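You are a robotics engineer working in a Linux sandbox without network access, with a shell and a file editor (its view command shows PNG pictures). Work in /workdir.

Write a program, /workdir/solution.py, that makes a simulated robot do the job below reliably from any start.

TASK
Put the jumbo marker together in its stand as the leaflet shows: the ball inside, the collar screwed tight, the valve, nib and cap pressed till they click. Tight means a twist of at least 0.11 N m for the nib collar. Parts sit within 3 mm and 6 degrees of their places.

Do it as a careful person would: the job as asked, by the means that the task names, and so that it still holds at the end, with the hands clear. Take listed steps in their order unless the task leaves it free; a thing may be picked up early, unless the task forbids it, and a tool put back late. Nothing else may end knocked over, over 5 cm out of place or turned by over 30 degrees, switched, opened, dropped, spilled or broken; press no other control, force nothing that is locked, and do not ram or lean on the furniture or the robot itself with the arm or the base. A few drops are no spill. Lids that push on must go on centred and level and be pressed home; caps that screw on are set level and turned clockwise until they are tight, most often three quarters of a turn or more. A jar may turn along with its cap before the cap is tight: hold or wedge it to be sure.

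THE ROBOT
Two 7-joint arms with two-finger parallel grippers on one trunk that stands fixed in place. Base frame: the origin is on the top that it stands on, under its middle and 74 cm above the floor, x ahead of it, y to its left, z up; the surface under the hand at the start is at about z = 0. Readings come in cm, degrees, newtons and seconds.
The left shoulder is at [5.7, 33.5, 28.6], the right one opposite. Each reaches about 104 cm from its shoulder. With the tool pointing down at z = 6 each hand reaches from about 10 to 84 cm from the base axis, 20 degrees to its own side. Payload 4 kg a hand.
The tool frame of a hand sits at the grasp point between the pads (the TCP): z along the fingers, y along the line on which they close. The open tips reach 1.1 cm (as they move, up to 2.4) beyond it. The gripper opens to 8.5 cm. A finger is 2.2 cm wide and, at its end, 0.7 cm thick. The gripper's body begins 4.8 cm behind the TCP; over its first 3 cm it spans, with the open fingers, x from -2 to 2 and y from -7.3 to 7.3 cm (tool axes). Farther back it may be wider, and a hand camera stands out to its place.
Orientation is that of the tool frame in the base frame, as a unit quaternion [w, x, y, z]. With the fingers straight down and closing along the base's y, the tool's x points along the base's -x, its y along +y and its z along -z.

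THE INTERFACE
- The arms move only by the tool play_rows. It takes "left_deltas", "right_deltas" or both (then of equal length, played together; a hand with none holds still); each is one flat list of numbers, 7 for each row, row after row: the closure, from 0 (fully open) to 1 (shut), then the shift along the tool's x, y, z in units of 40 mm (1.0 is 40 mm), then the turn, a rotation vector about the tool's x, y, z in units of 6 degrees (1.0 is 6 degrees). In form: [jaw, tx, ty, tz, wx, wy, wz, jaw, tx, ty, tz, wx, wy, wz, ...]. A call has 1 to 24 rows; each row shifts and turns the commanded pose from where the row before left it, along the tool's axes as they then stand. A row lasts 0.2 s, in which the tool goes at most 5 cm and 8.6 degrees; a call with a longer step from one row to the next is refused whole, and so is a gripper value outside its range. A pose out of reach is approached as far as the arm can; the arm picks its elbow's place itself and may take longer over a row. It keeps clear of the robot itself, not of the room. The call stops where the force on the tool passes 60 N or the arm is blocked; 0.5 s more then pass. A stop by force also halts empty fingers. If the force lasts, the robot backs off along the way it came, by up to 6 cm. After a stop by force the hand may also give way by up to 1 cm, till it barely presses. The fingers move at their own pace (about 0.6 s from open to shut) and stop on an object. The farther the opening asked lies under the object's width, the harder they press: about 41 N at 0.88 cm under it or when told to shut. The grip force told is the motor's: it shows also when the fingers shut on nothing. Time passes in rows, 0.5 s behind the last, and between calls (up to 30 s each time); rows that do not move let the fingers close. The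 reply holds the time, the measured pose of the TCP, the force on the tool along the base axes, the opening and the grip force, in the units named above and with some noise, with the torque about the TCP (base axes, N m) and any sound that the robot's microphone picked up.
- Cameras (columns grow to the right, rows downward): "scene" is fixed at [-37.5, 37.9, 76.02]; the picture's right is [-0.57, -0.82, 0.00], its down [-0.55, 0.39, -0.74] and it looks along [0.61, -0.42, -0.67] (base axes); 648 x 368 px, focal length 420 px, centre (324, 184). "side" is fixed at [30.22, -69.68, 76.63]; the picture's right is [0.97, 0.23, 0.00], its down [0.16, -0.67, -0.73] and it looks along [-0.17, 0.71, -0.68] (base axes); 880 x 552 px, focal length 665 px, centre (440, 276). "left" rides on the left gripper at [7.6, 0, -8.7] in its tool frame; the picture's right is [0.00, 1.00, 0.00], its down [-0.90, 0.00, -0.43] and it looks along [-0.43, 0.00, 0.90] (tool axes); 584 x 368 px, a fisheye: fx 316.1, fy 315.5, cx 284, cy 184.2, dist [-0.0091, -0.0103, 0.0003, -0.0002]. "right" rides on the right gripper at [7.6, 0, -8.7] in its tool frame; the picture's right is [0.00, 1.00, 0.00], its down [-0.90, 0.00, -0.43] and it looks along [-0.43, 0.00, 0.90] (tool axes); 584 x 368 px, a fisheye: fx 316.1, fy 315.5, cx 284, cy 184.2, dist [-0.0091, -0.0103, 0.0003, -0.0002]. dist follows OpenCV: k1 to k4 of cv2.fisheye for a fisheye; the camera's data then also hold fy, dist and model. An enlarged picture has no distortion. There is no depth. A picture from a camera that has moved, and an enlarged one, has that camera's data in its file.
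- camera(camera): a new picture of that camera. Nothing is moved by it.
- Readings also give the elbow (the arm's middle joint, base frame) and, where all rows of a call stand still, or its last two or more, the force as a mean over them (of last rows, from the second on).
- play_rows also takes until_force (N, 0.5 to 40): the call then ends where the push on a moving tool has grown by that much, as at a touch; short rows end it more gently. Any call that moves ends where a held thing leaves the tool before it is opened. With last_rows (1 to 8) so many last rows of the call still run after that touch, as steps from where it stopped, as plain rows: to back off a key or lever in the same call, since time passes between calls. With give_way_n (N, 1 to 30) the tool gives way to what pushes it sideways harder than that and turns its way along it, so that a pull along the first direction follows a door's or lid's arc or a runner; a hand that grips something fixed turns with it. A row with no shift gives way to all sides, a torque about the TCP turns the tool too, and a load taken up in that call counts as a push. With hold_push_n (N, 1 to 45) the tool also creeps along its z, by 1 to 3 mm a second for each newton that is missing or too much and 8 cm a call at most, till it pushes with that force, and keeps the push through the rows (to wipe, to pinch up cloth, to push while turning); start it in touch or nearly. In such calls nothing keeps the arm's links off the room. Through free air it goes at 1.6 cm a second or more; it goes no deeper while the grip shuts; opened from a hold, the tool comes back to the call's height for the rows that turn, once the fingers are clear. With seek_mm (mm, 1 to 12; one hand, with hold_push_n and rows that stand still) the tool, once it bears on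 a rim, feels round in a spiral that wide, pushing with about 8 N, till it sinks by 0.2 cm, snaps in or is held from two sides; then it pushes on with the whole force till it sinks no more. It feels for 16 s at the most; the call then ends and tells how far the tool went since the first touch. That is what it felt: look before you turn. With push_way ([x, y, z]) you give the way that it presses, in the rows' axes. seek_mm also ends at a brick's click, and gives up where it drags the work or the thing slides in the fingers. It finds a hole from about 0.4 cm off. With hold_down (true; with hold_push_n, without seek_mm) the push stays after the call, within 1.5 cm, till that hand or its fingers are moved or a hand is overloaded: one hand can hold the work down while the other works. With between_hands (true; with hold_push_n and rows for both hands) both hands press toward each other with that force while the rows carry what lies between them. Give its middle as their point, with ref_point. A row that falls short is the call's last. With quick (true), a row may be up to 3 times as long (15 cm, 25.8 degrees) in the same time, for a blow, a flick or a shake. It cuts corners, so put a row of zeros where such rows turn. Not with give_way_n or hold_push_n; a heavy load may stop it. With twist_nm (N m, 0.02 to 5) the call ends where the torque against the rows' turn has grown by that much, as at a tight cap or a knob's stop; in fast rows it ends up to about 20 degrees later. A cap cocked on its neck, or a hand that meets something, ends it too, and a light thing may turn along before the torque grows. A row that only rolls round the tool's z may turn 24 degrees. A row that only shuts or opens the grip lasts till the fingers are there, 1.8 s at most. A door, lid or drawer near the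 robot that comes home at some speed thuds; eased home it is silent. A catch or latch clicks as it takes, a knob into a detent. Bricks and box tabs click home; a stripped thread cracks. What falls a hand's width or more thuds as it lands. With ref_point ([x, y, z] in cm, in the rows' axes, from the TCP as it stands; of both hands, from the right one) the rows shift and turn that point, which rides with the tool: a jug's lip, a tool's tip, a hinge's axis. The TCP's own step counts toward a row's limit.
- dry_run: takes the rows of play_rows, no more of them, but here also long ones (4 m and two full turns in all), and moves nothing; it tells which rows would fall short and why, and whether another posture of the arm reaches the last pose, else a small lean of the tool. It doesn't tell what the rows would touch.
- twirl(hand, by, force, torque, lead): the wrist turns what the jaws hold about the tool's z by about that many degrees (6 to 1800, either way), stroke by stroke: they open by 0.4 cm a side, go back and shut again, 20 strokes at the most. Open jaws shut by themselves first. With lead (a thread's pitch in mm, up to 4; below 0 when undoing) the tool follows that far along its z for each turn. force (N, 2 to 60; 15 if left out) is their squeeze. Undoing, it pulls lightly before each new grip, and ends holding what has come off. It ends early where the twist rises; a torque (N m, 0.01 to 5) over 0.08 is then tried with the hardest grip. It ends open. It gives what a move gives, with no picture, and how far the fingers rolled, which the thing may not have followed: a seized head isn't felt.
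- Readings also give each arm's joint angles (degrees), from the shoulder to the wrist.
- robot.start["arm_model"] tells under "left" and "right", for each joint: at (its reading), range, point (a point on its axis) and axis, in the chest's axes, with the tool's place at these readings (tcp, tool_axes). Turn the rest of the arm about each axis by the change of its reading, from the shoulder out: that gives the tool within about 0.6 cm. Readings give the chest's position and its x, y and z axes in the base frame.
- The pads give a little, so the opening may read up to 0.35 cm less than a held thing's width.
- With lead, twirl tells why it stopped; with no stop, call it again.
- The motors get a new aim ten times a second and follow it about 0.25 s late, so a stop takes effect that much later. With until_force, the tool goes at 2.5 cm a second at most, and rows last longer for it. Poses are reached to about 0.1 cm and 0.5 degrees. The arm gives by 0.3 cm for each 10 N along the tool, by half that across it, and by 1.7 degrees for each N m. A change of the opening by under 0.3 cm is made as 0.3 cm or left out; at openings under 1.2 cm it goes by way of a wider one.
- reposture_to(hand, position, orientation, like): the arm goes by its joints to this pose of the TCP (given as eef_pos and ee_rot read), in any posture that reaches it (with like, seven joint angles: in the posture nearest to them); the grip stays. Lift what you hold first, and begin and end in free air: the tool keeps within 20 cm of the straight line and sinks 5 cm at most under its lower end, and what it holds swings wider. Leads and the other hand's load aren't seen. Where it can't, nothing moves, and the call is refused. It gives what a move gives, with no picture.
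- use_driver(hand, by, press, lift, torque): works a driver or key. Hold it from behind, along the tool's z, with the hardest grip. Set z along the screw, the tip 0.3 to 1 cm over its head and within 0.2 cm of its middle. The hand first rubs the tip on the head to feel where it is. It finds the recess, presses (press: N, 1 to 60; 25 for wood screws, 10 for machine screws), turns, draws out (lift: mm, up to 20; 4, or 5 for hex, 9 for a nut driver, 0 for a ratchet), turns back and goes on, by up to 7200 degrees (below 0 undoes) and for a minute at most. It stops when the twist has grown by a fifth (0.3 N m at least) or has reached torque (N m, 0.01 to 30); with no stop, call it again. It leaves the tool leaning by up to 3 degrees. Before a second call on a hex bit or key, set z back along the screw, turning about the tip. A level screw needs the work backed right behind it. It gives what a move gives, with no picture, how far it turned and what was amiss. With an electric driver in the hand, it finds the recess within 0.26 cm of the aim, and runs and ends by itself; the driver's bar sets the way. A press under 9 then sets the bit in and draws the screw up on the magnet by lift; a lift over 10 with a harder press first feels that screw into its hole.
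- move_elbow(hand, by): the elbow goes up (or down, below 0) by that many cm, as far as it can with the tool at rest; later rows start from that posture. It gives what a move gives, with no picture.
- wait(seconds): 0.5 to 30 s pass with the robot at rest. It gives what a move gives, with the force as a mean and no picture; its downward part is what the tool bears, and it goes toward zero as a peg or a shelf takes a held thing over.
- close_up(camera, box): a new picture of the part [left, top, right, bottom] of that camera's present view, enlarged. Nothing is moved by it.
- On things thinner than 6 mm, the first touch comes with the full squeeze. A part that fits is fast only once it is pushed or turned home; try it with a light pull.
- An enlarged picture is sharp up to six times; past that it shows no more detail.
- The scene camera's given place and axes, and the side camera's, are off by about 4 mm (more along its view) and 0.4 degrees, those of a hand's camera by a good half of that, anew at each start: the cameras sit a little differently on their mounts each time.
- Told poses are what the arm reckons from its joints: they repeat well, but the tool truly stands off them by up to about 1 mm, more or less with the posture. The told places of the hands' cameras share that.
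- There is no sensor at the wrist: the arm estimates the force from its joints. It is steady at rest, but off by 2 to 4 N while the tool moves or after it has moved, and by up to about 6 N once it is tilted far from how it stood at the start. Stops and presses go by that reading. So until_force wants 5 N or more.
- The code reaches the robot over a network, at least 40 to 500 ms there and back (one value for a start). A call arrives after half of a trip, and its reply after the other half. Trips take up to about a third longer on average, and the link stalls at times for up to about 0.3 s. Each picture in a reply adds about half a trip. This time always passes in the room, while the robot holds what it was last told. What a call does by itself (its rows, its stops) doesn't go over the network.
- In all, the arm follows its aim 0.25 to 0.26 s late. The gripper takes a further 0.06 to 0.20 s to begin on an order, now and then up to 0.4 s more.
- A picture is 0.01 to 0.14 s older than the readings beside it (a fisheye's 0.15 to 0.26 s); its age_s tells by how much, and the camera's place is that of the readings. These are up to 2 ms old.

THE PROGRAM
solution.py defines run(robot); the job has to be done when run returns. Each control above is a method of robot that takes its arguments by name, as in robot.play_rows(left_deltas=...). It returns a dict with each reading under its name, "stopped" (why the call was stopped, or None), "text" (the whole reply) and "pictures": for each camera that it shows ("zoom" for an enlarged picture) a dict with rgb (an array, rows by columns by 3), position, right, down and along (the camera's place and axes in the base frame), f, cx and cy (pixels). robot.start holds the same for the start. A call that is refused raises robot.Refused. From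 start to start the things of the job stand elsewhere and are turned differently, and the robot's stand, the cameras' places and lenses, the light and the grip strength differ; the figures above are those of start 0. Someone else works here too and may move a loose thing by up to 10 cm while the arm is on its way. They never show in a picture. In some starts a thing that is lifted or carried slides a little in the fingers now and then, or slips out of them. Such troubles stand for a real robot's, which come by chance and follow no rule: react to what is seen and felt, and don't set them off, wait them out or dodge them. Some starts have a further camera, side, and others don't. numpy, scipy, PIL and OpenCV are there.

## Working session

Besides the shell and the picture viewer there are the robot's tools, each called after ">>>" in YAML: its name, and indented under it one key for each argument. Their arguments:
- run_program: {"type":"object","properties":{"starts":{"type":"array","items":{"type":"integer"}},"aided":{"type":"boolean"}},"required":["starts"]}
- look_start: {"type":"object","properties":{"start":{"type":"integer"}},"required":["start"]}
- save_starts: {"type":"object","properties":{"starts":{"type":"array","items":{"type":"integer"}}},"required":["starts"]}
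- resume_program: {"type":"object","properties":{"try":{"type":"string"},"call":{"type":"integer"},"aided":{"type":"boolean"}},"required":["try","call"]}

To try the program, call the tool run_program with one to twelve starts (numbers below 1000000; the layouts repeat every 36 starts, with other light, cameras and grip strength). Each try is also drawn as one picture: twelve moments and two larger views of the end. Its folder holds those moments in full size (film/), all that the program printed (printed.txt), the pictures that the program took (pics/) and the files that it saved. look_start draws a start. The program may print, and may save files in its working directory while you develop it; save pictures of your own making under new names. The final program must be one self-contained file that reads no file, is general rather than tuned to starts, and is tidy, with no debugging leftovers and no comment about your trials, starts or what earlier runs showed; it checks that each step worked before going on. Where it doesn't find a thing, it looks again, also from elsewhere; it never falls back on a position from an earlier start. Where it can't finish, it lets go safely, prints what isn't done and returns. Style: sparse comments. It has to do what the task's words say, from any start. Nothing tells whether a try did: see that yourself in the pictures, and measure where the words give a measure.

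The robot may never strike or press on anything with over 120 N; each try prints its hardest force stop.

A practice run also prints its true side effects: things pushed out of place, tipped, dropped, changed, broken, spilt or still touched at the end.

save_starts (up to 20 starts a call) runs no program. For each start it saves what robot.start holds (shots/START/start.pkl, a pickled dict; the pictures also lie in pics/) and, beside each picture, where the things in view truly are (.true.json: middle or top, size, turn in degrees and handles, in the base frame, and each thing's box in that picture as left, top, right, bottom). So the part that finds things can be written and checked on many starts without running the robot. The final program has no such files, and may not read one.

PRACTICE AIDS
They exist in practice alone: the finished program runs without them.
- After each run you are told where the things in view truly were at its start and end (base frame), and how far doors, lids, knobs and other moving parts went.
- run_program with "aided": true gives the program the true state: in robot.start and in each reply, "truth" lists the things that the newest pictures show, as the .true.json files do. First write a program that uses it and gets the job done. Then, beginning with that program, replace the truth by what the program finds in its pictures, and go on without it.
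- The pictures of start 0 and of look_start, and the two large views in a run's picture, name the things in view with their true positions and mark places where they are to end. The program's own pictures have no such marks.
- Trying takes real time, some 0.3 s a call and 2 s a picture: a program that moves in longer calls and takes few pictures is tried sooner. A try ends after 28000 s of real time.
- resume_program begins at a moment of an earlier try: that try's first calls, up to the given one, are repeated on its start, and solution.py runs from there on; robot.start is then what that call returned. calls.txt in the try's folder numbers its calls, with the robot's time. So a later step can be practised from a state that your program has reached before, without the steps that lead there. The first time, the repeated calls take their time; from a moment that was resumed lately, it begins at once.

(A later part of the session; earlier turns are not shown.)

```bash
cd /workdir && cat src/cell.py src/plan.py
```

```text
# ---------------------------------------------------------------- the robot in its room

SLABS = ((np.array([4.0, 0, 0]), (12.0, 24.0), BOARD_TOP), (np.array([2.0, 15.0, 0]), (7.5, 2.2), BLOCK_TOP))
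SLAB_MARKS = np.vstack([rim_marks([middle + (i * half[0], j * half[1], top)
                                   for i, j in ((-1, -1), (1, -1), (1, 1), (-1, 1), (-1, -1))], sign)
                        for (middle, half, top), sign in zip(SLABS, (1, -1))])
LEAFLET_LEAN, LEAFLET_HALF = 36.07, (21.0, 16.4)
LEAFLET_MARKS = rim_marks([(7.1, 21, 9.7), (0, 21, 0), (0, -21, 0), (7.1, -21, 9.7)], 1)


class Room:
    """The furniture round the board. Its frame has the stand's usual place at the origin and x toward the window."""

    def __init__(self, views, earlier=None):
        self.board, self.score = placement(views, SLAB_MARKS, earlier.board, (2, 2, 4), 0.7) if earlier else (None, 0)
        if self.score < 0.45:
            self.board, self.score = placement(views, SLAB_MARKS, (25, 0, 5), (22, 32, 80), 2.2)
        self.origin, self.axes = flat(self.board), spin(UP, self.board[2])
        self.leaflet, self.leaflet_score = placement(
            views, LEAFLET_MARKS, [*self.place([23, 0, 0])[:2], self.board[2]], (15, 15, 14), 1.2)

    def place(self, local):
        return self.origin + np.asarray(local, float) @ self.axes.T

    def local(self, point):
        return (point - self.origin) @ self.axes

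    def ground(self, points):
        at = self.local(points)
        height = np.zeros(at.shape[:-1])
        for middle, half, top in SLABS:
            height = np.where((abs(at - middle)[..., :2] < half).all(-1), top, height)
        return height

    def grid(self):
        xs, ys = np.arange(-32, 30, 0.25), np.arange(-52, 52, 0.25)
        return self.place(block_of(xs, ys, [1.6])).reshape(len(xs), len(ys), 3)

    def surfaces(self):
        found = Obstacles()
        found.box([0, 0, -10], np.eye(3), [300, 300, 10])
        for middle, half, top in SLABS:
            found.box(self.place(middle), self.axes, [half[0] + 0.12, half[1] + 0.12, top])
        return found

    def furniture(self):
        found = Obstacles()
        found.box(self.place([63, 0, 0]), self.axes, [20, 300, 300])
        found.box(self.place([35, -104, 0]), self.axes, [19, 50, 31], 1.5)
        found.box(self.place([35, -104, 0]), self.axes, [12, 48, 44], 1.5)
        found.box(self.place([0, 135, 0]), self.axes, [100, 50, 50])
        seen = self.leaflet_score > 0.25
        foot, yaw = (flat(self.leaflet), self.leaflet[2]) if seen else (self.place([18, 0, 0]), self.board[2])
        axes = spin(UP, yaw) @ spin([0, 1, 0], LEAFLET_LEAN)
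        found.box(foot + axes @ [3, 0, LEAFLET_HALF[1]], axes, [3, LEAFLET_HALF[0] + 12 * (not seen), LEAFLET_HALF[1]], 1.0)
        return found


def mast():
    found = Obstacles()
    found.capsule([-1.4, 0, 10], [-15.7, 0, 72], 3.2)
    found.capsule([-14, 0, 84], [-11, 0, 84], 10)
    found.capsule([0, 0, 0], [0, 0, 4], 5.4)
    found.box([-1.5, 0, 8.8], np.eye(3), [9, 3, 1.5], 0.7)
    return found


class Cell:
    """The robot's calls, with what is known of its state."""

    def __init__(self, robot):
        self.robot, self.reading, self.heard = robot, robot.start, ""
        chest = np.array(robot.start["chest position"])
        self.arms = {h: Arm(robot.start["arm_model"][h], chest) for h in HANDS}
        self.aim = {h: self.pose(h) for h in HANDS}
        self.closure = {h: 0.0 for h in HANDS}
        self.lens = {h: robot.start["pictures"][h] for h in HANDS}
        self.offset = {h: mount_error(View(self.lens[h]), *self.pose(h), self.gap(h)) for h in HANDS}
        self.rng = np.random.default_rng(0)

    def pose(self, hand):
        w, x, y, z = self.reading[hand + "_ee_rot"]
        return np.array(self.reading[hand + "_eef_pos"]), Rotation.from_quat([x, y, z, w]).as_matrix()

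    def joints(self, hand):
        return np.radians(self.reading[hand + "_joint angles"])

    def gap(self, hand):
        return self.reading[hand + "_finger_gap"]

    def force(self, hand):
        return np.array(self.reading[hand + "_contact_force"])

    def call(self, name, **arguments):
        self.reading = getattr(self.robot, name)(**arguments)
        self.heard += "".join(line for line in self.reading["text"].splitlines() if line.startswith("heard"))
        return self.reading["stopped"]

    def play(self, hand, rows, **options):
        for i in range(0, len(rows), 24):
            self.closure[hand] = rows[i][0]
            stopped = self.call("play_rows", **{hand + "_deltas": [float(v) for v in np.ravel(rows[i:i + 24])]}, **options)
            if stopped:
                return stopped

    def shift(self, hand, p, r=None, step=2.0, still=0, **options):
        """Moves the tool straight to a pose; tells why it was stopped, if it was."""
        p0, r0 = self.aim[hand]
        r = r0 if r is None else r
        turn = Rotation.from_matrix(r0.T @ r).as_rotvec()
        n = max(1, math.ceil(np.linalg.norm(p - p0) / step), math.ceil(math.degrees(np.linalg.norm(turn)) / 5))
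        rows = [[self.closure[hand], *((p - p0) @ r0 @ Rotation.from_rotvec(turn * i / n).as_matrix() / n / 4),
                 *(np.degrees(turn) / n / 6)] for i in range(n)]
        stopped = self.play(hand, rows + [[self.closure[hand]] + [0] * 6] * still, **options)
        self.aim[hand] = self.pose(hand) if stopped else (np.array(p, float), r)
        return stopped

    def grip(self, hand, gap):
        closure = float(np.clip(1 - gap / FULL_GAP, 0, 1))
        if closure != self.closure[hand]:
            self.play(hand, [[closure] + [0] * 6])
        return self.gap(hand)

    def hop(self, hand, goal):
        """Goes to a posture close by; a hop that is refused is halved, and in the end made by rows."""
        start = self.joints(hand)
        p, r = (v[0] for v in self.arms[hand].forward(goal[None])[:2])
        x, y, z, w = Rotation.from_matrix(r).as_quat().tolist()
        try:
            stopped = self.call("reposture_to", hand=hand, position=p.tolist(), orientation=[w, x, y, z],
                                like=np.degrees(goal).tolist())
        except self.robot.Refused:
            if math.degrees(abs(goal - start).max()) < 12:
                return not self.shift(hand, p, r)
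            return self.hop(hand, (start + goal) / 2) and self.hop(hand, goal)
        self.aim[hand] = self.pose(hand) if stopped else (p, r)
        return not stopped

    def follow(self, hand, postures):
        for goal in postures:
            start = self.joints(hand)
            hops = math.ceil(math.degrees(abs((goal - start) * [1, 1, 1, 1, 0.8, 0.8, 0.4]).max()) / 40)
            if not all(self.hop(hand, q) for q in np.linspace(start, goal, hops + 1)[1:]):
                return False
        return True

    def body(self, hand, q=None):
        """An arm as an obstacle to the other."""
        arm, found = self.arms[hand], Obstacles()
        p, r, points, _ = (v[0] for v in arm.forward((self.joints(hand) if q is None else q)[None]))
        found.capsule(points[1], points[3], 6.8)
        found.capsule(points[3], points[5], 6.3)
        found.capsule(points[5], p - r[:, 2] * 13, 5.0)
        found.box(p + r @ [0, 0, -7.5], r, [2, 7, 4], 1.0)
        found.box(p + r @ [0, 0, -0.5], r, [1.1, 1.4 + self.gap(hand) / 2, 3], 1.0)
        found.box(p + r @ [2, 0, -12.3], r, [7.6, 4.0, 4], 1.0)
        return found

    def gripper(self, hand):
        (p, r), found = self.pose(hand), Obstacles()
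        for *centre, radius in hand_spheres(self.gap(hand)):
            found.capsule(p + r @ centre, p + r @ centre, radius)
        return found

    def column(self, hand):
        arm, found = self.arms[hand], Obstacles()
        found.capsule(arm.foot, arm.shoulder, 5.2)
        found.capsule(arm.shoulder, arm.shoulder, 7.4)
        return found

    def fingers(self, hand):
        p, r = self.pose(hand)
        return [p + piece @ r.T for piece in finger_pieces(self.gap(hand))]

    def view(self, hand, picture):
        view = View(picture, self.offset[hand])
        for h in HANDS:
            view.hide(self.fingers(h), 0.06 if h == hand else 0.25)
        return view

    def look(self, hand):
        return self.view(hand, self.robot.camera(camera=hand)["pictures"][hand])

    def close_up(self, hand, point, radius):
        p, r = self.pose(hand)
        along = r @ unit(LENS_WAY)
        whole = View({**self.lens[hand], "position": p + r @ LENS, "right": r[:, 1], "along": along,
                      "down": np.cross(along, r[:, 1])}, self.offset[hand])
        half = radius * whole.scale(point)
        middle = np.clip(whole.project(point), 12, whole.size - 12)
        box = [*np.maximum(middle - half, 0), *np.minimum(middle + half, whole.size)]
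        return self.view(hand, self.robot.close_up(camera=hand, box=[int(v) for v in box])["pictures"]["zoom"])


# ---------------------------------------------------------------- grips and viewpoints

class Part:
    """A part and its measures.

    On the part, from its lower end: the piece that the pads take, the lowest they may come, how much sinks out of sight.
    Over the table, of that end: where it is caught by the marker, where it comes to rest, and its seat.
    """

    def __init__(self, name, shape, width, piece=None, lowest=0.0, sunk=0.0, caught=0.0, placed=0.0, seat=0.0):
        self.name, self.shape, self.width, self.piece, self.lowest = name, shape, width, piece, lowest
        self.showing, self.caught, self.placed, self.seat = shape.above(sunk), caught, placed, seat

    def spheres(self, pose):
        found = []
        for profile in self.shape.profiles:
            (low, _), (high, _), radius = profile[0], profile[-1], max(r for _, r in profile)
            inset = min(0.6 * radius, (high - low) / 2)
            found += [(*pose.at(h), radius) for h in np.linspace(low + inset, high - inset, int((high - low) / radius) + 1)]
        return np.array(found)

    def obstacle(self, pose):
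        found = Obstacles()
        for profile in self.shape.profiles:
            found.cylinder(pose.at(profile[0][0]), pose.at(profile[-1][0]), max(r for _, r in profile))
        return found


BALL_PART = Part("ball", BALL, 1.2, placed=2.2)
BARREL_PART = Part("barrel", BARREL, 2.62, seat=6.5)
VALVE_PART = Part("valve", VALVE, 1.19, (2.4, 3.35), lowest=2.55, sunk=2.2, caught=12.0, placed=10.93, seat=10.8)
COLLAR_PART = Part("collar", COLLAR, 2.16, (1.7, 3.65), lowest=1.9, caught=12.88, placed=12.7, seat=11.8)
NIB_PART = Part("nib", NIB, 1.19, (0.1, 3.0), lowest=1.7, sunk=1.55, caught=15.0, placed=14.38, seat=14.25)
CAP_PART = Part("cap", CAP, 2.8, (0.0, 4.7), lowest=1.6, caught=14.8, placed=13.66, seat=13.5)
PARTS = BALL_PART, VALVE_PART, COLLAR_PART, NIB_PART, CAP_PART


def reaches(pose, pitches):
    """Ways to come at a round thing from above, rolled about it and pitched toward its lower end."""
    down = frame(pose.axis, -UP + [1e-3, 0, 0])[:, 0]
    for roll in range(-180, 180, 20) if abs(pose.axis[2]) > 0.6 else (0, -6, 6, -12, 12, -20, 20, -30, 30, -40, 40):
        inward = spin(pose.axis, roll) @ down
        for pitch in pitches:
            c, s = math.cos(math.radians(pitch)), math.sin(math.radians(pitch))
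            z, x = c * inward - s * pose.axis, c * pose.axis + s * inward
            if z[2] < -0.45:
                yield z, x, c, s, abs(roll) * 0.04 * (1 - abs(pose.axis[2])) + 2.5 * (1 + z[2])


def covered(along, c, s, depth):
    """How fully, up to 1, the pads cover points of the axis; depth is how far the tips go beyond the point 0."""
    return np.clip((np.minimum(1.1 - abs(along * c), depth + along * s) - 0.1) / 0.4, 0, 1)


def both_sides(tip, z, x, cost, width):
    """A grip with the camera on either side; its note is the width held."""
    return [Goal(tip - z * tip_reach(width), frame(z, k * x), cost + 0.3 * (k < 0), note=width) for k in (1, -1)]


def grips(part, pose):
    """Grips by which a part can be set on the marker."""
    found, along = [], np.arange(*part.piece, 0.05)
    for z, x, c, s, cost in reaches(pose, (0, -10, 10, -20, 20, 30, 40, 50, 60, 75, 90)):
        for depth, higher in product((0.0, 0.15, 0.3, 0.45, 0.6, 0.8, 1.0, 1.25, 1.6), (0.0, 0.5, 1.0)):
            h = part.lowest + higher + 1.1 * c + max(depth * s, 0) + max(-s, 0) * 0.8
            hold = covered(along - h, c, s, depth).sum() * 0.05
            if hold > 0.35:
                found += both_sides(pose.at(h) + z * depth, z, x, cost + 1.2 / hold + 0.3 * (higher - min(depth, 1)), part.width)
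    return found


def rough_grips(part, pose):
    """Grips anywhere on a part's sides or on its ends, good enough to lay it elsewhere."""
    found, length, points = [], part.shape.length, np.vstack(part.shape.placed(pose.foot, pose.axis))
    along = np.arange(0, length, 0.05)
    radii = np.max([np.interp(along, *np.transpose(profile), 0, 0) for profile in part.shape.profiles], 0)
    for z, x, c, s, cost in reaches(pose, (0, -20, 20, -35, 35, -50, 50)):
        for depth, h in product((0.05, 0.2, 0.35, 0.5, 0.8), np.arange(-0.6, length + 0.7, 0.3)):
            cover = covered(along - h, c, s, depth)
            radius = radii[covered(along - h, c, s, depth + 0.5) > 0].max(initial=0.1)
            hold = cover[radii > radius - 0.03].sum() * 0.05
            if hold > 0.17:
                found += both_sides(pose.at(h) + z * depth, z, x, cost + 0.8 / hold + 0.3 * abs(h - length / 2), round(2 * radius, 1))
        for yaw in () if s else (0, -10, 10, -20, 20, -30, 30):
            closing = spin(z, yaw) @ x
            aside, width = np.cross(z, closing), round(np.ptp(points @ closing), 1)
            for depth, off in product((0.2, 0.35, 0.5, 0.8), np.arange(-0.75, 0.8, 0.25)):
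                found += both_sides(pose.at(length / 2) + z * depth + aside * off, z, aside,
                                    cost + 0.5 / depth + 2 * abs(off) + 0.08 * abs(yaw), width)
    return found


def ball_grips(pose):
    return [Goal(BALL.middle(pose) + UP * (tip_reach(1.2) - 0.33), frame(-UP, heading(a)), note=1.2) for a in range(0, 360, 15)]


def upright(held, azimuth, foot):
    """The tool pose, coming from that azimuth, at which a held part stands on foot."""
    across = [0, 0, 1] if abs(held.axis[2]) < 0.9 else [1, 0, 0]
    r = spin(UP, azimuth) @ frame(UP, [-1, 0, 0]) @ frame(held.axis, across).T
    return foot - r @ held.foot, r


def viewpoint(target, way, distance, back, lift=12.0):
    """The tool pose whose camera looks along way at a target, seen lift degrees off the middle, away from the fingers."""
    r = frame(way, back) @ frame(spin([0, 1, 0], lift) @ unit(LENS_WAY), [1, 0, 0]).T
    return target - unit(way) * distance - r @ LENS, r


def sweep(p, gap):
    """The room that a hand takes which points down and turns about its axis."""
    found, spheres = Obstacles(), hand_spheres(gap)
    for z in np.arange(2.5, -26, -1.5):
        reach = np.square(spheres[:, 3]) - np.square(np.maximum(abs(spheres[:, 2] - z + 0.75) - 0.75, 0))
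        radius = (np.hypot(*spheres[:, :2].T) + np.sqrt(abs(reach)))[reach > 0].max()
        found.cylinder(p - UP * z, p - UP * (z - 1.5), radius)
    return found
```

```bash
cd /workdir && sed -n 1,370p src/job.py
```

```text
# ---------------------------------------------------------------- getting about and seeing things

class Bench:
    """What is where, and how a hand gets to a pose or a view among it."""

    def __init__(self, robot):
        self.cell = Cell(robot)
        self.room = Room([View(picture) for picture in robot.start["pictures"].values()])
        self.centre, self.top, self.built = self.room.origin, MOUTH, [BARREL_PART]
        self.loose, self.load, self.busy = {}, {hand: None for hand in HANDS}, set()

    def stand(self):
        found = Obstacles()
        found.cylinder(self.centre, self.centre + UP * 2.9, 4.15)
        found.cylinder(self.centre, self.centre + UP * 5.2, 2.3)
        return found

    def fixtures(self, without=()):
        """All that stands or lies on the table."""
        found = Obstacles(self.room.furniture(), mast(), self.stand(),
                          *[part.obstacle(pose) for part, pose in self.loose.items() if part not in without])
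        if BARREL_PART not in without:
            found.cylinder(self.centre, self.centre + UP * self.top, 1.45)
        return found

    def screens(self):
        """What may stand in a line of sight."""
        return Obstacles(self.fixtures(PARTS), *map(self.cell.column, HANDS))

    def space(self, hand, gap=None, without=(), more=(), alone=False):
        cell, spheres = self.cell, []
        gap = cell.gap(hand) if gap is None else gap
        if self.load[hand]:
            part, held = self.load[hand]
            spheres = [part.spheres(held)]
        elif gap > 6 and not without:
            spheres = [[0, y, z, 1.9] for y in (-2.5, 0, 2.5) for z in (0.2, -2.5)]
        other = [] if alone else [cell.body(OTHER[hand])]
        obstacles = Obstacles(self.room.surfaces(), self.fixtures(without), cell.column(OTHER[hand]), *other, *more)
        return Space(cell.arms[hand], obstacles, np.vstack([hand_spheres(gap), *spheres]))

    def reachable(self, hand, goals, room=0.5, more=(), count=4):
        space = self.space(hand, more=more, alone=OTHER[hand] not in self.busy)
        return space.ranked(goals, self.cell.joints(hand), room, count)

    @contextmanager
    def staying(self, *hands):
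        """These hands keep their places meanwhile."""
        busy, self.busy = self.busy, self.busy | set(hands)
        try:
            yield
        finally:
            self.busy = busy

    def travel(self, hand, goals, room=0.5, more=()):
        """Takes a hand to the best of some goals; the other arm makes way unless it is busy."""
        cell, other = self.cell, OTHER[hand]
        for goal in self.reachable(hand, goals, room, more)[:5]:
            if other not in self.busy:
                with suppress(NoWay):
                    self.make_way(other, np.linspace(cell.joints(hand), goal.posture, 6))
            space = self.space(hand)
            if space.clearance(goal.posture[None])[0] < min(room, 0.3):
                continue
            path = space.route(cell.joints(hand), goal.posture, cell.rng)
            if path:
                arrived = cell.follow(hand, path)
                say('travel', hand, goal.p, goal.r[:, 2], np.degrees(goal.posture).round(), goal.cost, len(path), arrived)
                self.check_load(hand)
                if not arrived:
                    raise Trouble(f"the {hand} arm was stopped on its way")
                return goal
        raise NoWay(f"the {hand} arm finds no way")

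    def make_way(self, hand, postures):
        """Parks a hand if it is near the other arm in any of these postures."""
        cell = self.cell
        bodies = Obstacles(*[cell.body(OTHER[hand], q) for q in postures])
        shape = hand_spheres(cell.gap(hand))
        links, radii, spheres = cell.arms[hand].spheres(cell.joints(hand)[None], shape)
        if bodies.clearance(links[0], radii) < 2.5 or bodies.clearance(spheres[0], shape[:, 3]) < 2.5:
            self.park(hand, bodies)

    def park(self, hand, shunned=Obstacles()):
        foot, goals = self.cell.arms[hand].foot, []
        for azimuth, reach, height in block_of(range(-20, 141, 20), (22, 32), (36, 50)):
            p = foot + heading(np.sign(foot[1]) * azimuth) * reach + UP * height
            away = min(np.linalg.norm(flat(p) - self.centre), 40) + 2 * min(shunned.distance(p + UP * 10), 20)
            goals += [Goal(p, frame(-UP, heading(yaw)), -0.1 * away) for yaw in range(0, 360, 90)]
        with self.staying(*HANDS):
            self.travel(hand, goals, 3.0, [shunned])

    def check_load(self, hand):
        if self.load[hand] and self.cell.gap(hand) < self.load[hand][0].width - 0.55:
            part, self.load[hand] = self.load[hand][0], None
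            raise Trouble(f"the {part.name} slipped out of the fingers")

    def nearer_hands(self, point):
        def awkward(hand):
            distance = np.linalg.norm(flat(point) - self.cell.arms[hand].foot)
            return distance + 8 * max(0, 13 - distance)
        return sorted(HANDS, key=awkward)

    def crown(self):
        """The highest piece of the marker that is wide enough to go by, and its pose."""
        part = [part for part in self.built if part not in (BALL_PART, NIB_PART)][-1]
        return part.showing, Pose(self.centre + UP * part.seat, UP)

    def find_marker(self, views):
        shape, pose = self.crown()
        x, y, _ = np.eye(3)
        barrel = slid(views, BARREL, Pose(self.centre + UP * BARREL_PART.seat, UP), lattice(x, y, 12, 0.25))
        views = [self.cell.close_up(hand, flat(barrel.foot) + UP * (self.top - 2), 5) for hand in HANDS]
        pose = slid(views, shape, Pose(flat(barrel.foot) + UP * pose.foot[2], UP), lattice(x, y, 0.8))
        pose = fit(views, shape, pose, tied(shape, pose, np.eye(3), [1, 1, 0.1], [0.2, 0.2, 0.2]))
        say('marker', barrel.foot, barrel.score, pose.foot, pose.score, tru('barrel'))
        for v in views: snap('marker', v, [(shape, pose)])
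        if max(pose.score, barrel.score) < 0.3:
            raise Trouble("the marker is not to be seen")
        self.centre = flat((pose if pose.score > 0.3 else barrel).foot)

    def ball_near(self, views, near, reach):
        pose = slid(views, GLINT, GLINT.posed(near + UP * 0.18, UP), lattice(*np.eye(3)[:2], reach))
        pose = slid(views, GLINT, pose, lattice(*np.eye(3)[:2], 0.12, 0.03))
        for v in views: snap('ball', v, [(GLINT, pose)])
        say('ball', GLINT.middle(pose), pose.score, tru('ball'))
        return BALL.posed(GLINT.middle(pose) - UP * 0.18, UP, pose.score)

    def close_ups(self, views, point, radius):
        return [self.cell.close_up(hand, point, radius) for hand, view in views.items()
                if self.screens().passing(point, view.at) > 0.8 and view.shows(point, radius / 2)]

    def find_ball(self, views):
        near = self.room.place([7.2, 15, 2.9])
        close = self.close_ups(views, near, 3)
        if close:
            pose = self.ball_near(close, near, 0.8)
            if pose.score > 0.5:
                return pose

    def find_part(self, part, views):
        """Looks for a loose part in both hands' views from above."""
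        shape, screens, grid, tried = part.shape, self.screens(), self.room.grid(), []
        for view in views.values():
            for spot in [spot for spot in spots(view, shape, grid)[:25] if screens.passing(spot, view.at) > 0][:6]:
                spot = spot + (view.at - spot) * (self.room.ground(spot) + shape.radius - spot[2]) / (view.at - spot)[2]
                tried.append(best_of(slid([view], shape, shape.posed(spot, axis), lattice(*np.eye(3)[:2], 1.2, 0.2))
                                     for axis in [*map(heading, range(0, 360, 20)), UP, -UP]))
        seen = []
        for rough in sorted(tried, key=lambda pose: -pose.score):
            near = shape.middle(rough)
            if len(seen) < 3 and all(np.linalg.norm(near - spot) > 3 for spot in seen):
                seen.append(near)
                close = self.close_ups(views, near, 4.5)
                if close:
                    pose = locate(close, shape, near, 1.4)
                    say('survey', part.name, len(close), rough.score, shape.middle(pose), pose.axis, pose.score, tru(part.name))
                    for v in close: snap('s_' + part.name, v, [(shape, pose)])
                    if pose.score > 0.45:
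                        return pose

    def overview(self, ahead, sides):
        """Both hands' pictures from high over the table."""
        cell, placed = self.cell, []
        for hand in sorted(HANDS, key=lambda hand: -abs(self.room.local(cell.pose(hand)[0])[1])):
            if not self.load[hand]:
                cell.grip(hand, FULL_GAP)
            goals = [Goal(*viewpoint(self.room.place([ahead, sides[HANDS.index(hand)], 0]) + off, -UP, 42,
                                     heading(self.room.board[2] + a + b)), 0.03 * abs(b) + 0.4 * np.linalg.norm(off))
                     for a in (0, 180) for b in (0, -15, 15, -30, 30, -50, 50, 90) for off in block_of((0, -6, 6), (0, -6, 6), [0])]
            with self.staying(*placed), suppress(NoWay):
                self.travel(hand, goals)
                placed.append(hand)
        views = {hand: cell.look(hand) for hand in HANDS}
        for v in views.values(): snap('survey', v)
        return views

    def find_parts(self, parts, views):
        for part in parts:
            self.loose.pop(part, None)
            pose = self.find_ball(views) if part is BALL_PART else self.find_part(part, views)
            if pose:
                self.loose[part] = pose

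    def survey(self, parts):
        """Looks the table over for the board, the marker and these loose parts."""
        views = self.overview(1, (14, -14))
        self.room = Room(list(views.values()), self.room)
        say('room', self.room.board, self.room.score, self.room.leaflet, self.room.leaflet_score)
        self.find_marker(list(views.values()))
        self.find_parts(parts, views)

    def look_at(self, hand, point, ways, distance=21):
        """Takes a hand's camera to a view of a point; ways are directions of sight with their costs."""
        screens, goals = self.screens(), []
        for way, cost in ways:
            cost += 2 * max(0, 2 - screens.passing(point - way * 4, point - way * distance))
            goals += [Goal(*viewpoint(point, way, distance, back, lift), cost + 0.01 * abs(lift - 12))
                      for back in unit(np.cross(way, frame(way)[:, 0]) @ turns(way, np.radians(np.arange(0, 360, 45))))
                      for lift in (12, -12)]
        self.cell.grip(hand, FULL_GAP)
        self.travel(hand, goals, 1.0)

    def inspect(self, hand, part):
        """Two close views across a lying part, which settle its pose and that of its neighbours."""
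        near = {other: other.shape.middle(pose) for other, pose in self.loose.items()}
        near = {other: spot for other, spot in near.items() if np.linalg.norm(spot - near[part]) < 8 and other.piece}
        views, used = {other: [] for other in near}, []
        for _ in range(2):
            ways = [heading(a, -e) for e in (72, 60, 45) for a in range(0, 360, 15)] + [-UP]
            self.look_at(hand, near[part], [(way, 6 * abs(way @ self.loose[part].axis) + 3 * abs(way[2] + 0.95))
                                            for way in ways if all(angle_between(way, u) > 28 for u in used)])
            for other, spot in near.items():
                views[other].append(self.cell.close_up(hand, spot, 3.8))
            used.append(near[part] - views[part][-1].at)
        for other in near.keys() - {part}:
            pose = self.loose[other]
            pose = fit(views[other], other.shape, pose, tied(other.shape, pose, np.eye(3), [0.3] * 3, [8] * 3))
            if pose.score > 0.5:
                self.loose[other] = pose
        pose = locate(views[part], part.shape, near[part], 1.0)
        sure = way_round(views[part], part.shape, pose)
        say('inspect', part.name, part.shape.middle(pose), pose.axis, pose.score, sure, tru(part.name))
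        for v in views[part]: snap('i_' + part.name, v, [(part.shape, pose)])
        if pose.score < 0.5 or sure < 0.15:
            raise Trouble(f"the {part.name} is not where it was")
        self.loose[part] = pose

    def glance(self, hand, shape, pose, reach=0.8, turn=0.1):
        """A thing of known height as a hand's camera sees it from where it is."""
        view = self.cell.close_up(hand, shape.middle(pose), shape.length / 2 + 2)
        seen = slid([view], shape, pose, lattice(*np.eye(3)[:2], reach))
        seen = fit([view], shape, seen, tied(shape, pose, np.eye(3), [3, 3, 0.02], [0.1, 0.1, turn]))
        say('glance', seen.foot - pose.foot, angle_between(seen.axis, pose.axis), seen.score)
        snap('glance', view, [(shape, seen)])
        return seen

    def side_view(self, hand, point, used):
        """Takes a camera to a fresh view of the marker from the side, past the other hand and with the bare table behind."""
        cell, other = self.cell, OTHER[hand]
        ways = np.array([heading(a, -e) for e in (16, 26, 38) for a in range(0, 360, 12)])
        gripper = cell.gripper(other)
        before = gripper.passing(point - ways * 1.5, point - ways * 23)
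        ground = point - ways * point[2] / ways[:, 2:]
        behind = Obstacles(gripper, self.room.furniture(), mast(), *map(cell.column, HANDS)).passing(point + ways * 3, ground)
        behind[self.room.local(ground)[:, 0] < -27] = 0
        costs = 2.5 * np.maximum(0, 1.8 - before) + np.clip(0.7 * (3 - behind), 0, 2.5) + 2.5 * abs(ways[:, 2] + 0.43)
        for k, way in enumerate(used):
            alike = unit(ways * [1, 1, 0]) @ unit(flat(way))
            costs += 20 * (alike > 0.9) + (k == len(used) - 1) * 4 * alike ** 2
        with self.staying(other):
            self.look_at(hand, point, [(way, cost) for way, cost in zip(ways, costs) if cost < 12], 23)


# ---------------------------------------------------------------- the job

HOVER, BACK = 1.8, 4.5


class Job(Bench):

    def __init__(self, robot):
        super().__init__(robot)
        self.resting, self.mishaps = None, 0

    def over_marker(self, hand, part, held):
        """Goals at which a held part hangs upright over the marker, with room to go down and to let go."""
        space, goals = self.space(hand, part.width + 1.2, (BARREL_PART,), alone=True), []
        across = unit(self.cell.arms[OTHER[hand]].foot - self.cell.arms[hand].foot)
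        for azimuth in range(0, 360, 12):
            p, r = upright(held, azimuth, self.centre + UP * (self.top + HOVER))
            low = p - UP * (self.top + HOVER - part.placed)
            onward = np.array([low, low - r[:, 2] * BACK])
            room = space.hand_clearance(onward, r).min()
            if room > 0.8:
                goals.append(Goal(p, r, 2 * max(0, 0.4 - r[:, 2] @ across) + 0.5 * max(0, 3 - room), [(q, r) for q in onward]))
        return goals

    def approaches(self, hand, part, found):
        """Goals from which the open fingers get to these grips; the note has the grip, the way back and the opening."""
        arm, surfaces, goals = self.cell.arms[hand], self.room.surfaces(), []
        things = Obstacles(self.fixtures((part,)), self.cell.column(OTHER[hand]))
        everything = Obstacles(surfaces, things, part.obstacle(self.loose[part]))
        for width in {grip.note for grip in found}:
            left = [grip for grip in found if grip.note == width]
            for spare, price in ((0.0, None), (1.4, 0.0), (0.9, 0.4), (0.5, 1.2)):
                if not left:
                    break
                p, r, shape = np.array([g.p for g in left]), np.array([g.r for g in left]), hand_spheres(width + spare)
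                room = Space(arm, things, shape).hand_clearance(p, r)
                free = (room > 0.12) & (Space(arm, surfaces, shape).hand_clearance(p, r) > 0.13)
                if not spare:
                    left = [grip for grip, good in zip(left, free) if good]
                    continue
                done = np.zeros(len(left), bool)
                for ways in (np.tile(UP, (len(left), 1)), -r[:, :, 2]):
                    k = np.flatnonzero(free & ~done)
                    for back in (0.0, 0.7, 1.5, 2.5):
                        k = k[Space(arm, everything, shape).hand_clearance(p[k] + ways[k] * back, r[k]) > 0.1]
                    done[k] = True
                    goals += [Goal(p[i] + ways[i] * BACK, r[i], left[i].cost + price + 4 * max(0, 0.6 - room[i]),
                                   [(p[i], r[i])], (left[i], ways[i], width + spare)) for i in k]
                left = [grip for grip, good in zip(left, done & (room > 0.6)) if not good]
        return goals

    def grip_goals(self, hand, part):
        """Approaches to a loose part after which this hand can also set it on the marker."""
        pose, later, goals = self.loose[part], {}, []
        for goal in self.approaches(hand, part, ball_grips(pose) if part is BALL_PART else grips(part, pose)):
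            held = pose.seen_from(goal.note[0].p, goal.r)
            kind = tuple(np.round(held.axis * 20))
            if kind not in later:
                best = self.space(hand, part.width, alone=True).ranked(
                    self.over_marker(hand, part, held), self.cell.joints(hand), count=1) if part.piece else [goal]
                later[kind] = 0.5 * best[0].cost if best else None, self.cell.rng.uniform(0, min(self.mishaps, 2))
            if later[kind][0] is not None:
                goals.append(goal._replace(cost=goal.cost + sum(later[kind])))
        return goals

    def pick(self, hand, part, goals):
        cell, shape, planned = self.cell, part.shape, self.loose[part]
        cell.grip(hand, goals[0].note[2])
        grip, way, gap = self.travel(hand, goals).note
        cell.grip(hand, gap)
        say('grip', part.name, hand, grip.p, 'axis in tool', grip.r.T @ planned.axis, 'z', grip.r[:, 2], 'way', way, gap, grip.cost)
        if part is BALL_PART:
            seen = self.ball_near([cell.close_up(hand, shape.middle(planned), 2.5)], shape.middle(planned), 0.8)
        else:
            seen = self.glance(hand, shape, planned, turn=10)
        if seen.score < 0.4 or np.linalg.norm(seen.foot - planned.foot) > 0.7:
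            raise Trouble(f"the {part.name} is not where it was")
        turn = swing(planned.axis, seen.axis)
        p, r = seen.foot + turn @ (grip.p - planned.foot), turn @ grip.r
        cell.shift(hand, p + way * 3, r)
        cell.shift(hand, p, r, step=0.15, until_force=8)
        if np.linalg.norm(cell.pose(hand)[0] - p) < 0.35 and -0.4 < cell.grip(hand, 0) - grip.note < 0.2:
            held = seen.seen_from(*cell.pose(hand))
            if part.piece and abs(held.axis[1]) < 0.5:
                held = Pose(held.foot * [1, 0, 1], held.axis * [1, 0, 1])
            self.load[hand] = part, held
            del self.loose[part]
        else:
            cell.grip(hand, gap)
        cell.shift(hand, p + way * BACK, r, step=0.7)
        if not self.load[hand]:
            raise Trouble(f"the fingers missed the {part.name}")
        self.check_load(hand)

    def rough_goals(self, hand, part):
        return self.approaches(hand, part, rough_grips(part, self.loose[part]))

    def options(self, part, goals_of):
        """The hands that can get at a part, each with its best goals; the better hand comes first."""
        found = [(hand, self.space(hand, part.width + 1.4, alone=True).ranked(goals_of(hand, part), self.cell.joints(hand)))
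                 for hand in HANDS]
        say('options', part.name, [(h, [round(float(g.cost), 1) for g in goals[:2]]) for h, goals in found])
        return sorted([(hand, goals[:8]) for hand, goals in found if goals], key=lambda option: option[1][0].cost)

    def take(self, part, goals_of):
        """Picks a part up, if a hand can; tells which hand."""
        for hand, goals in self.options(part, goals_of):
            with suppress(NoWay):
                self.pick(hand, part, goals)
                return hand

    def lay_down(self, hand):
        """Lays the held part flat on a free spot of the board."""
        cell, (part, held), goals = self.cell, self.load[hand], []
```

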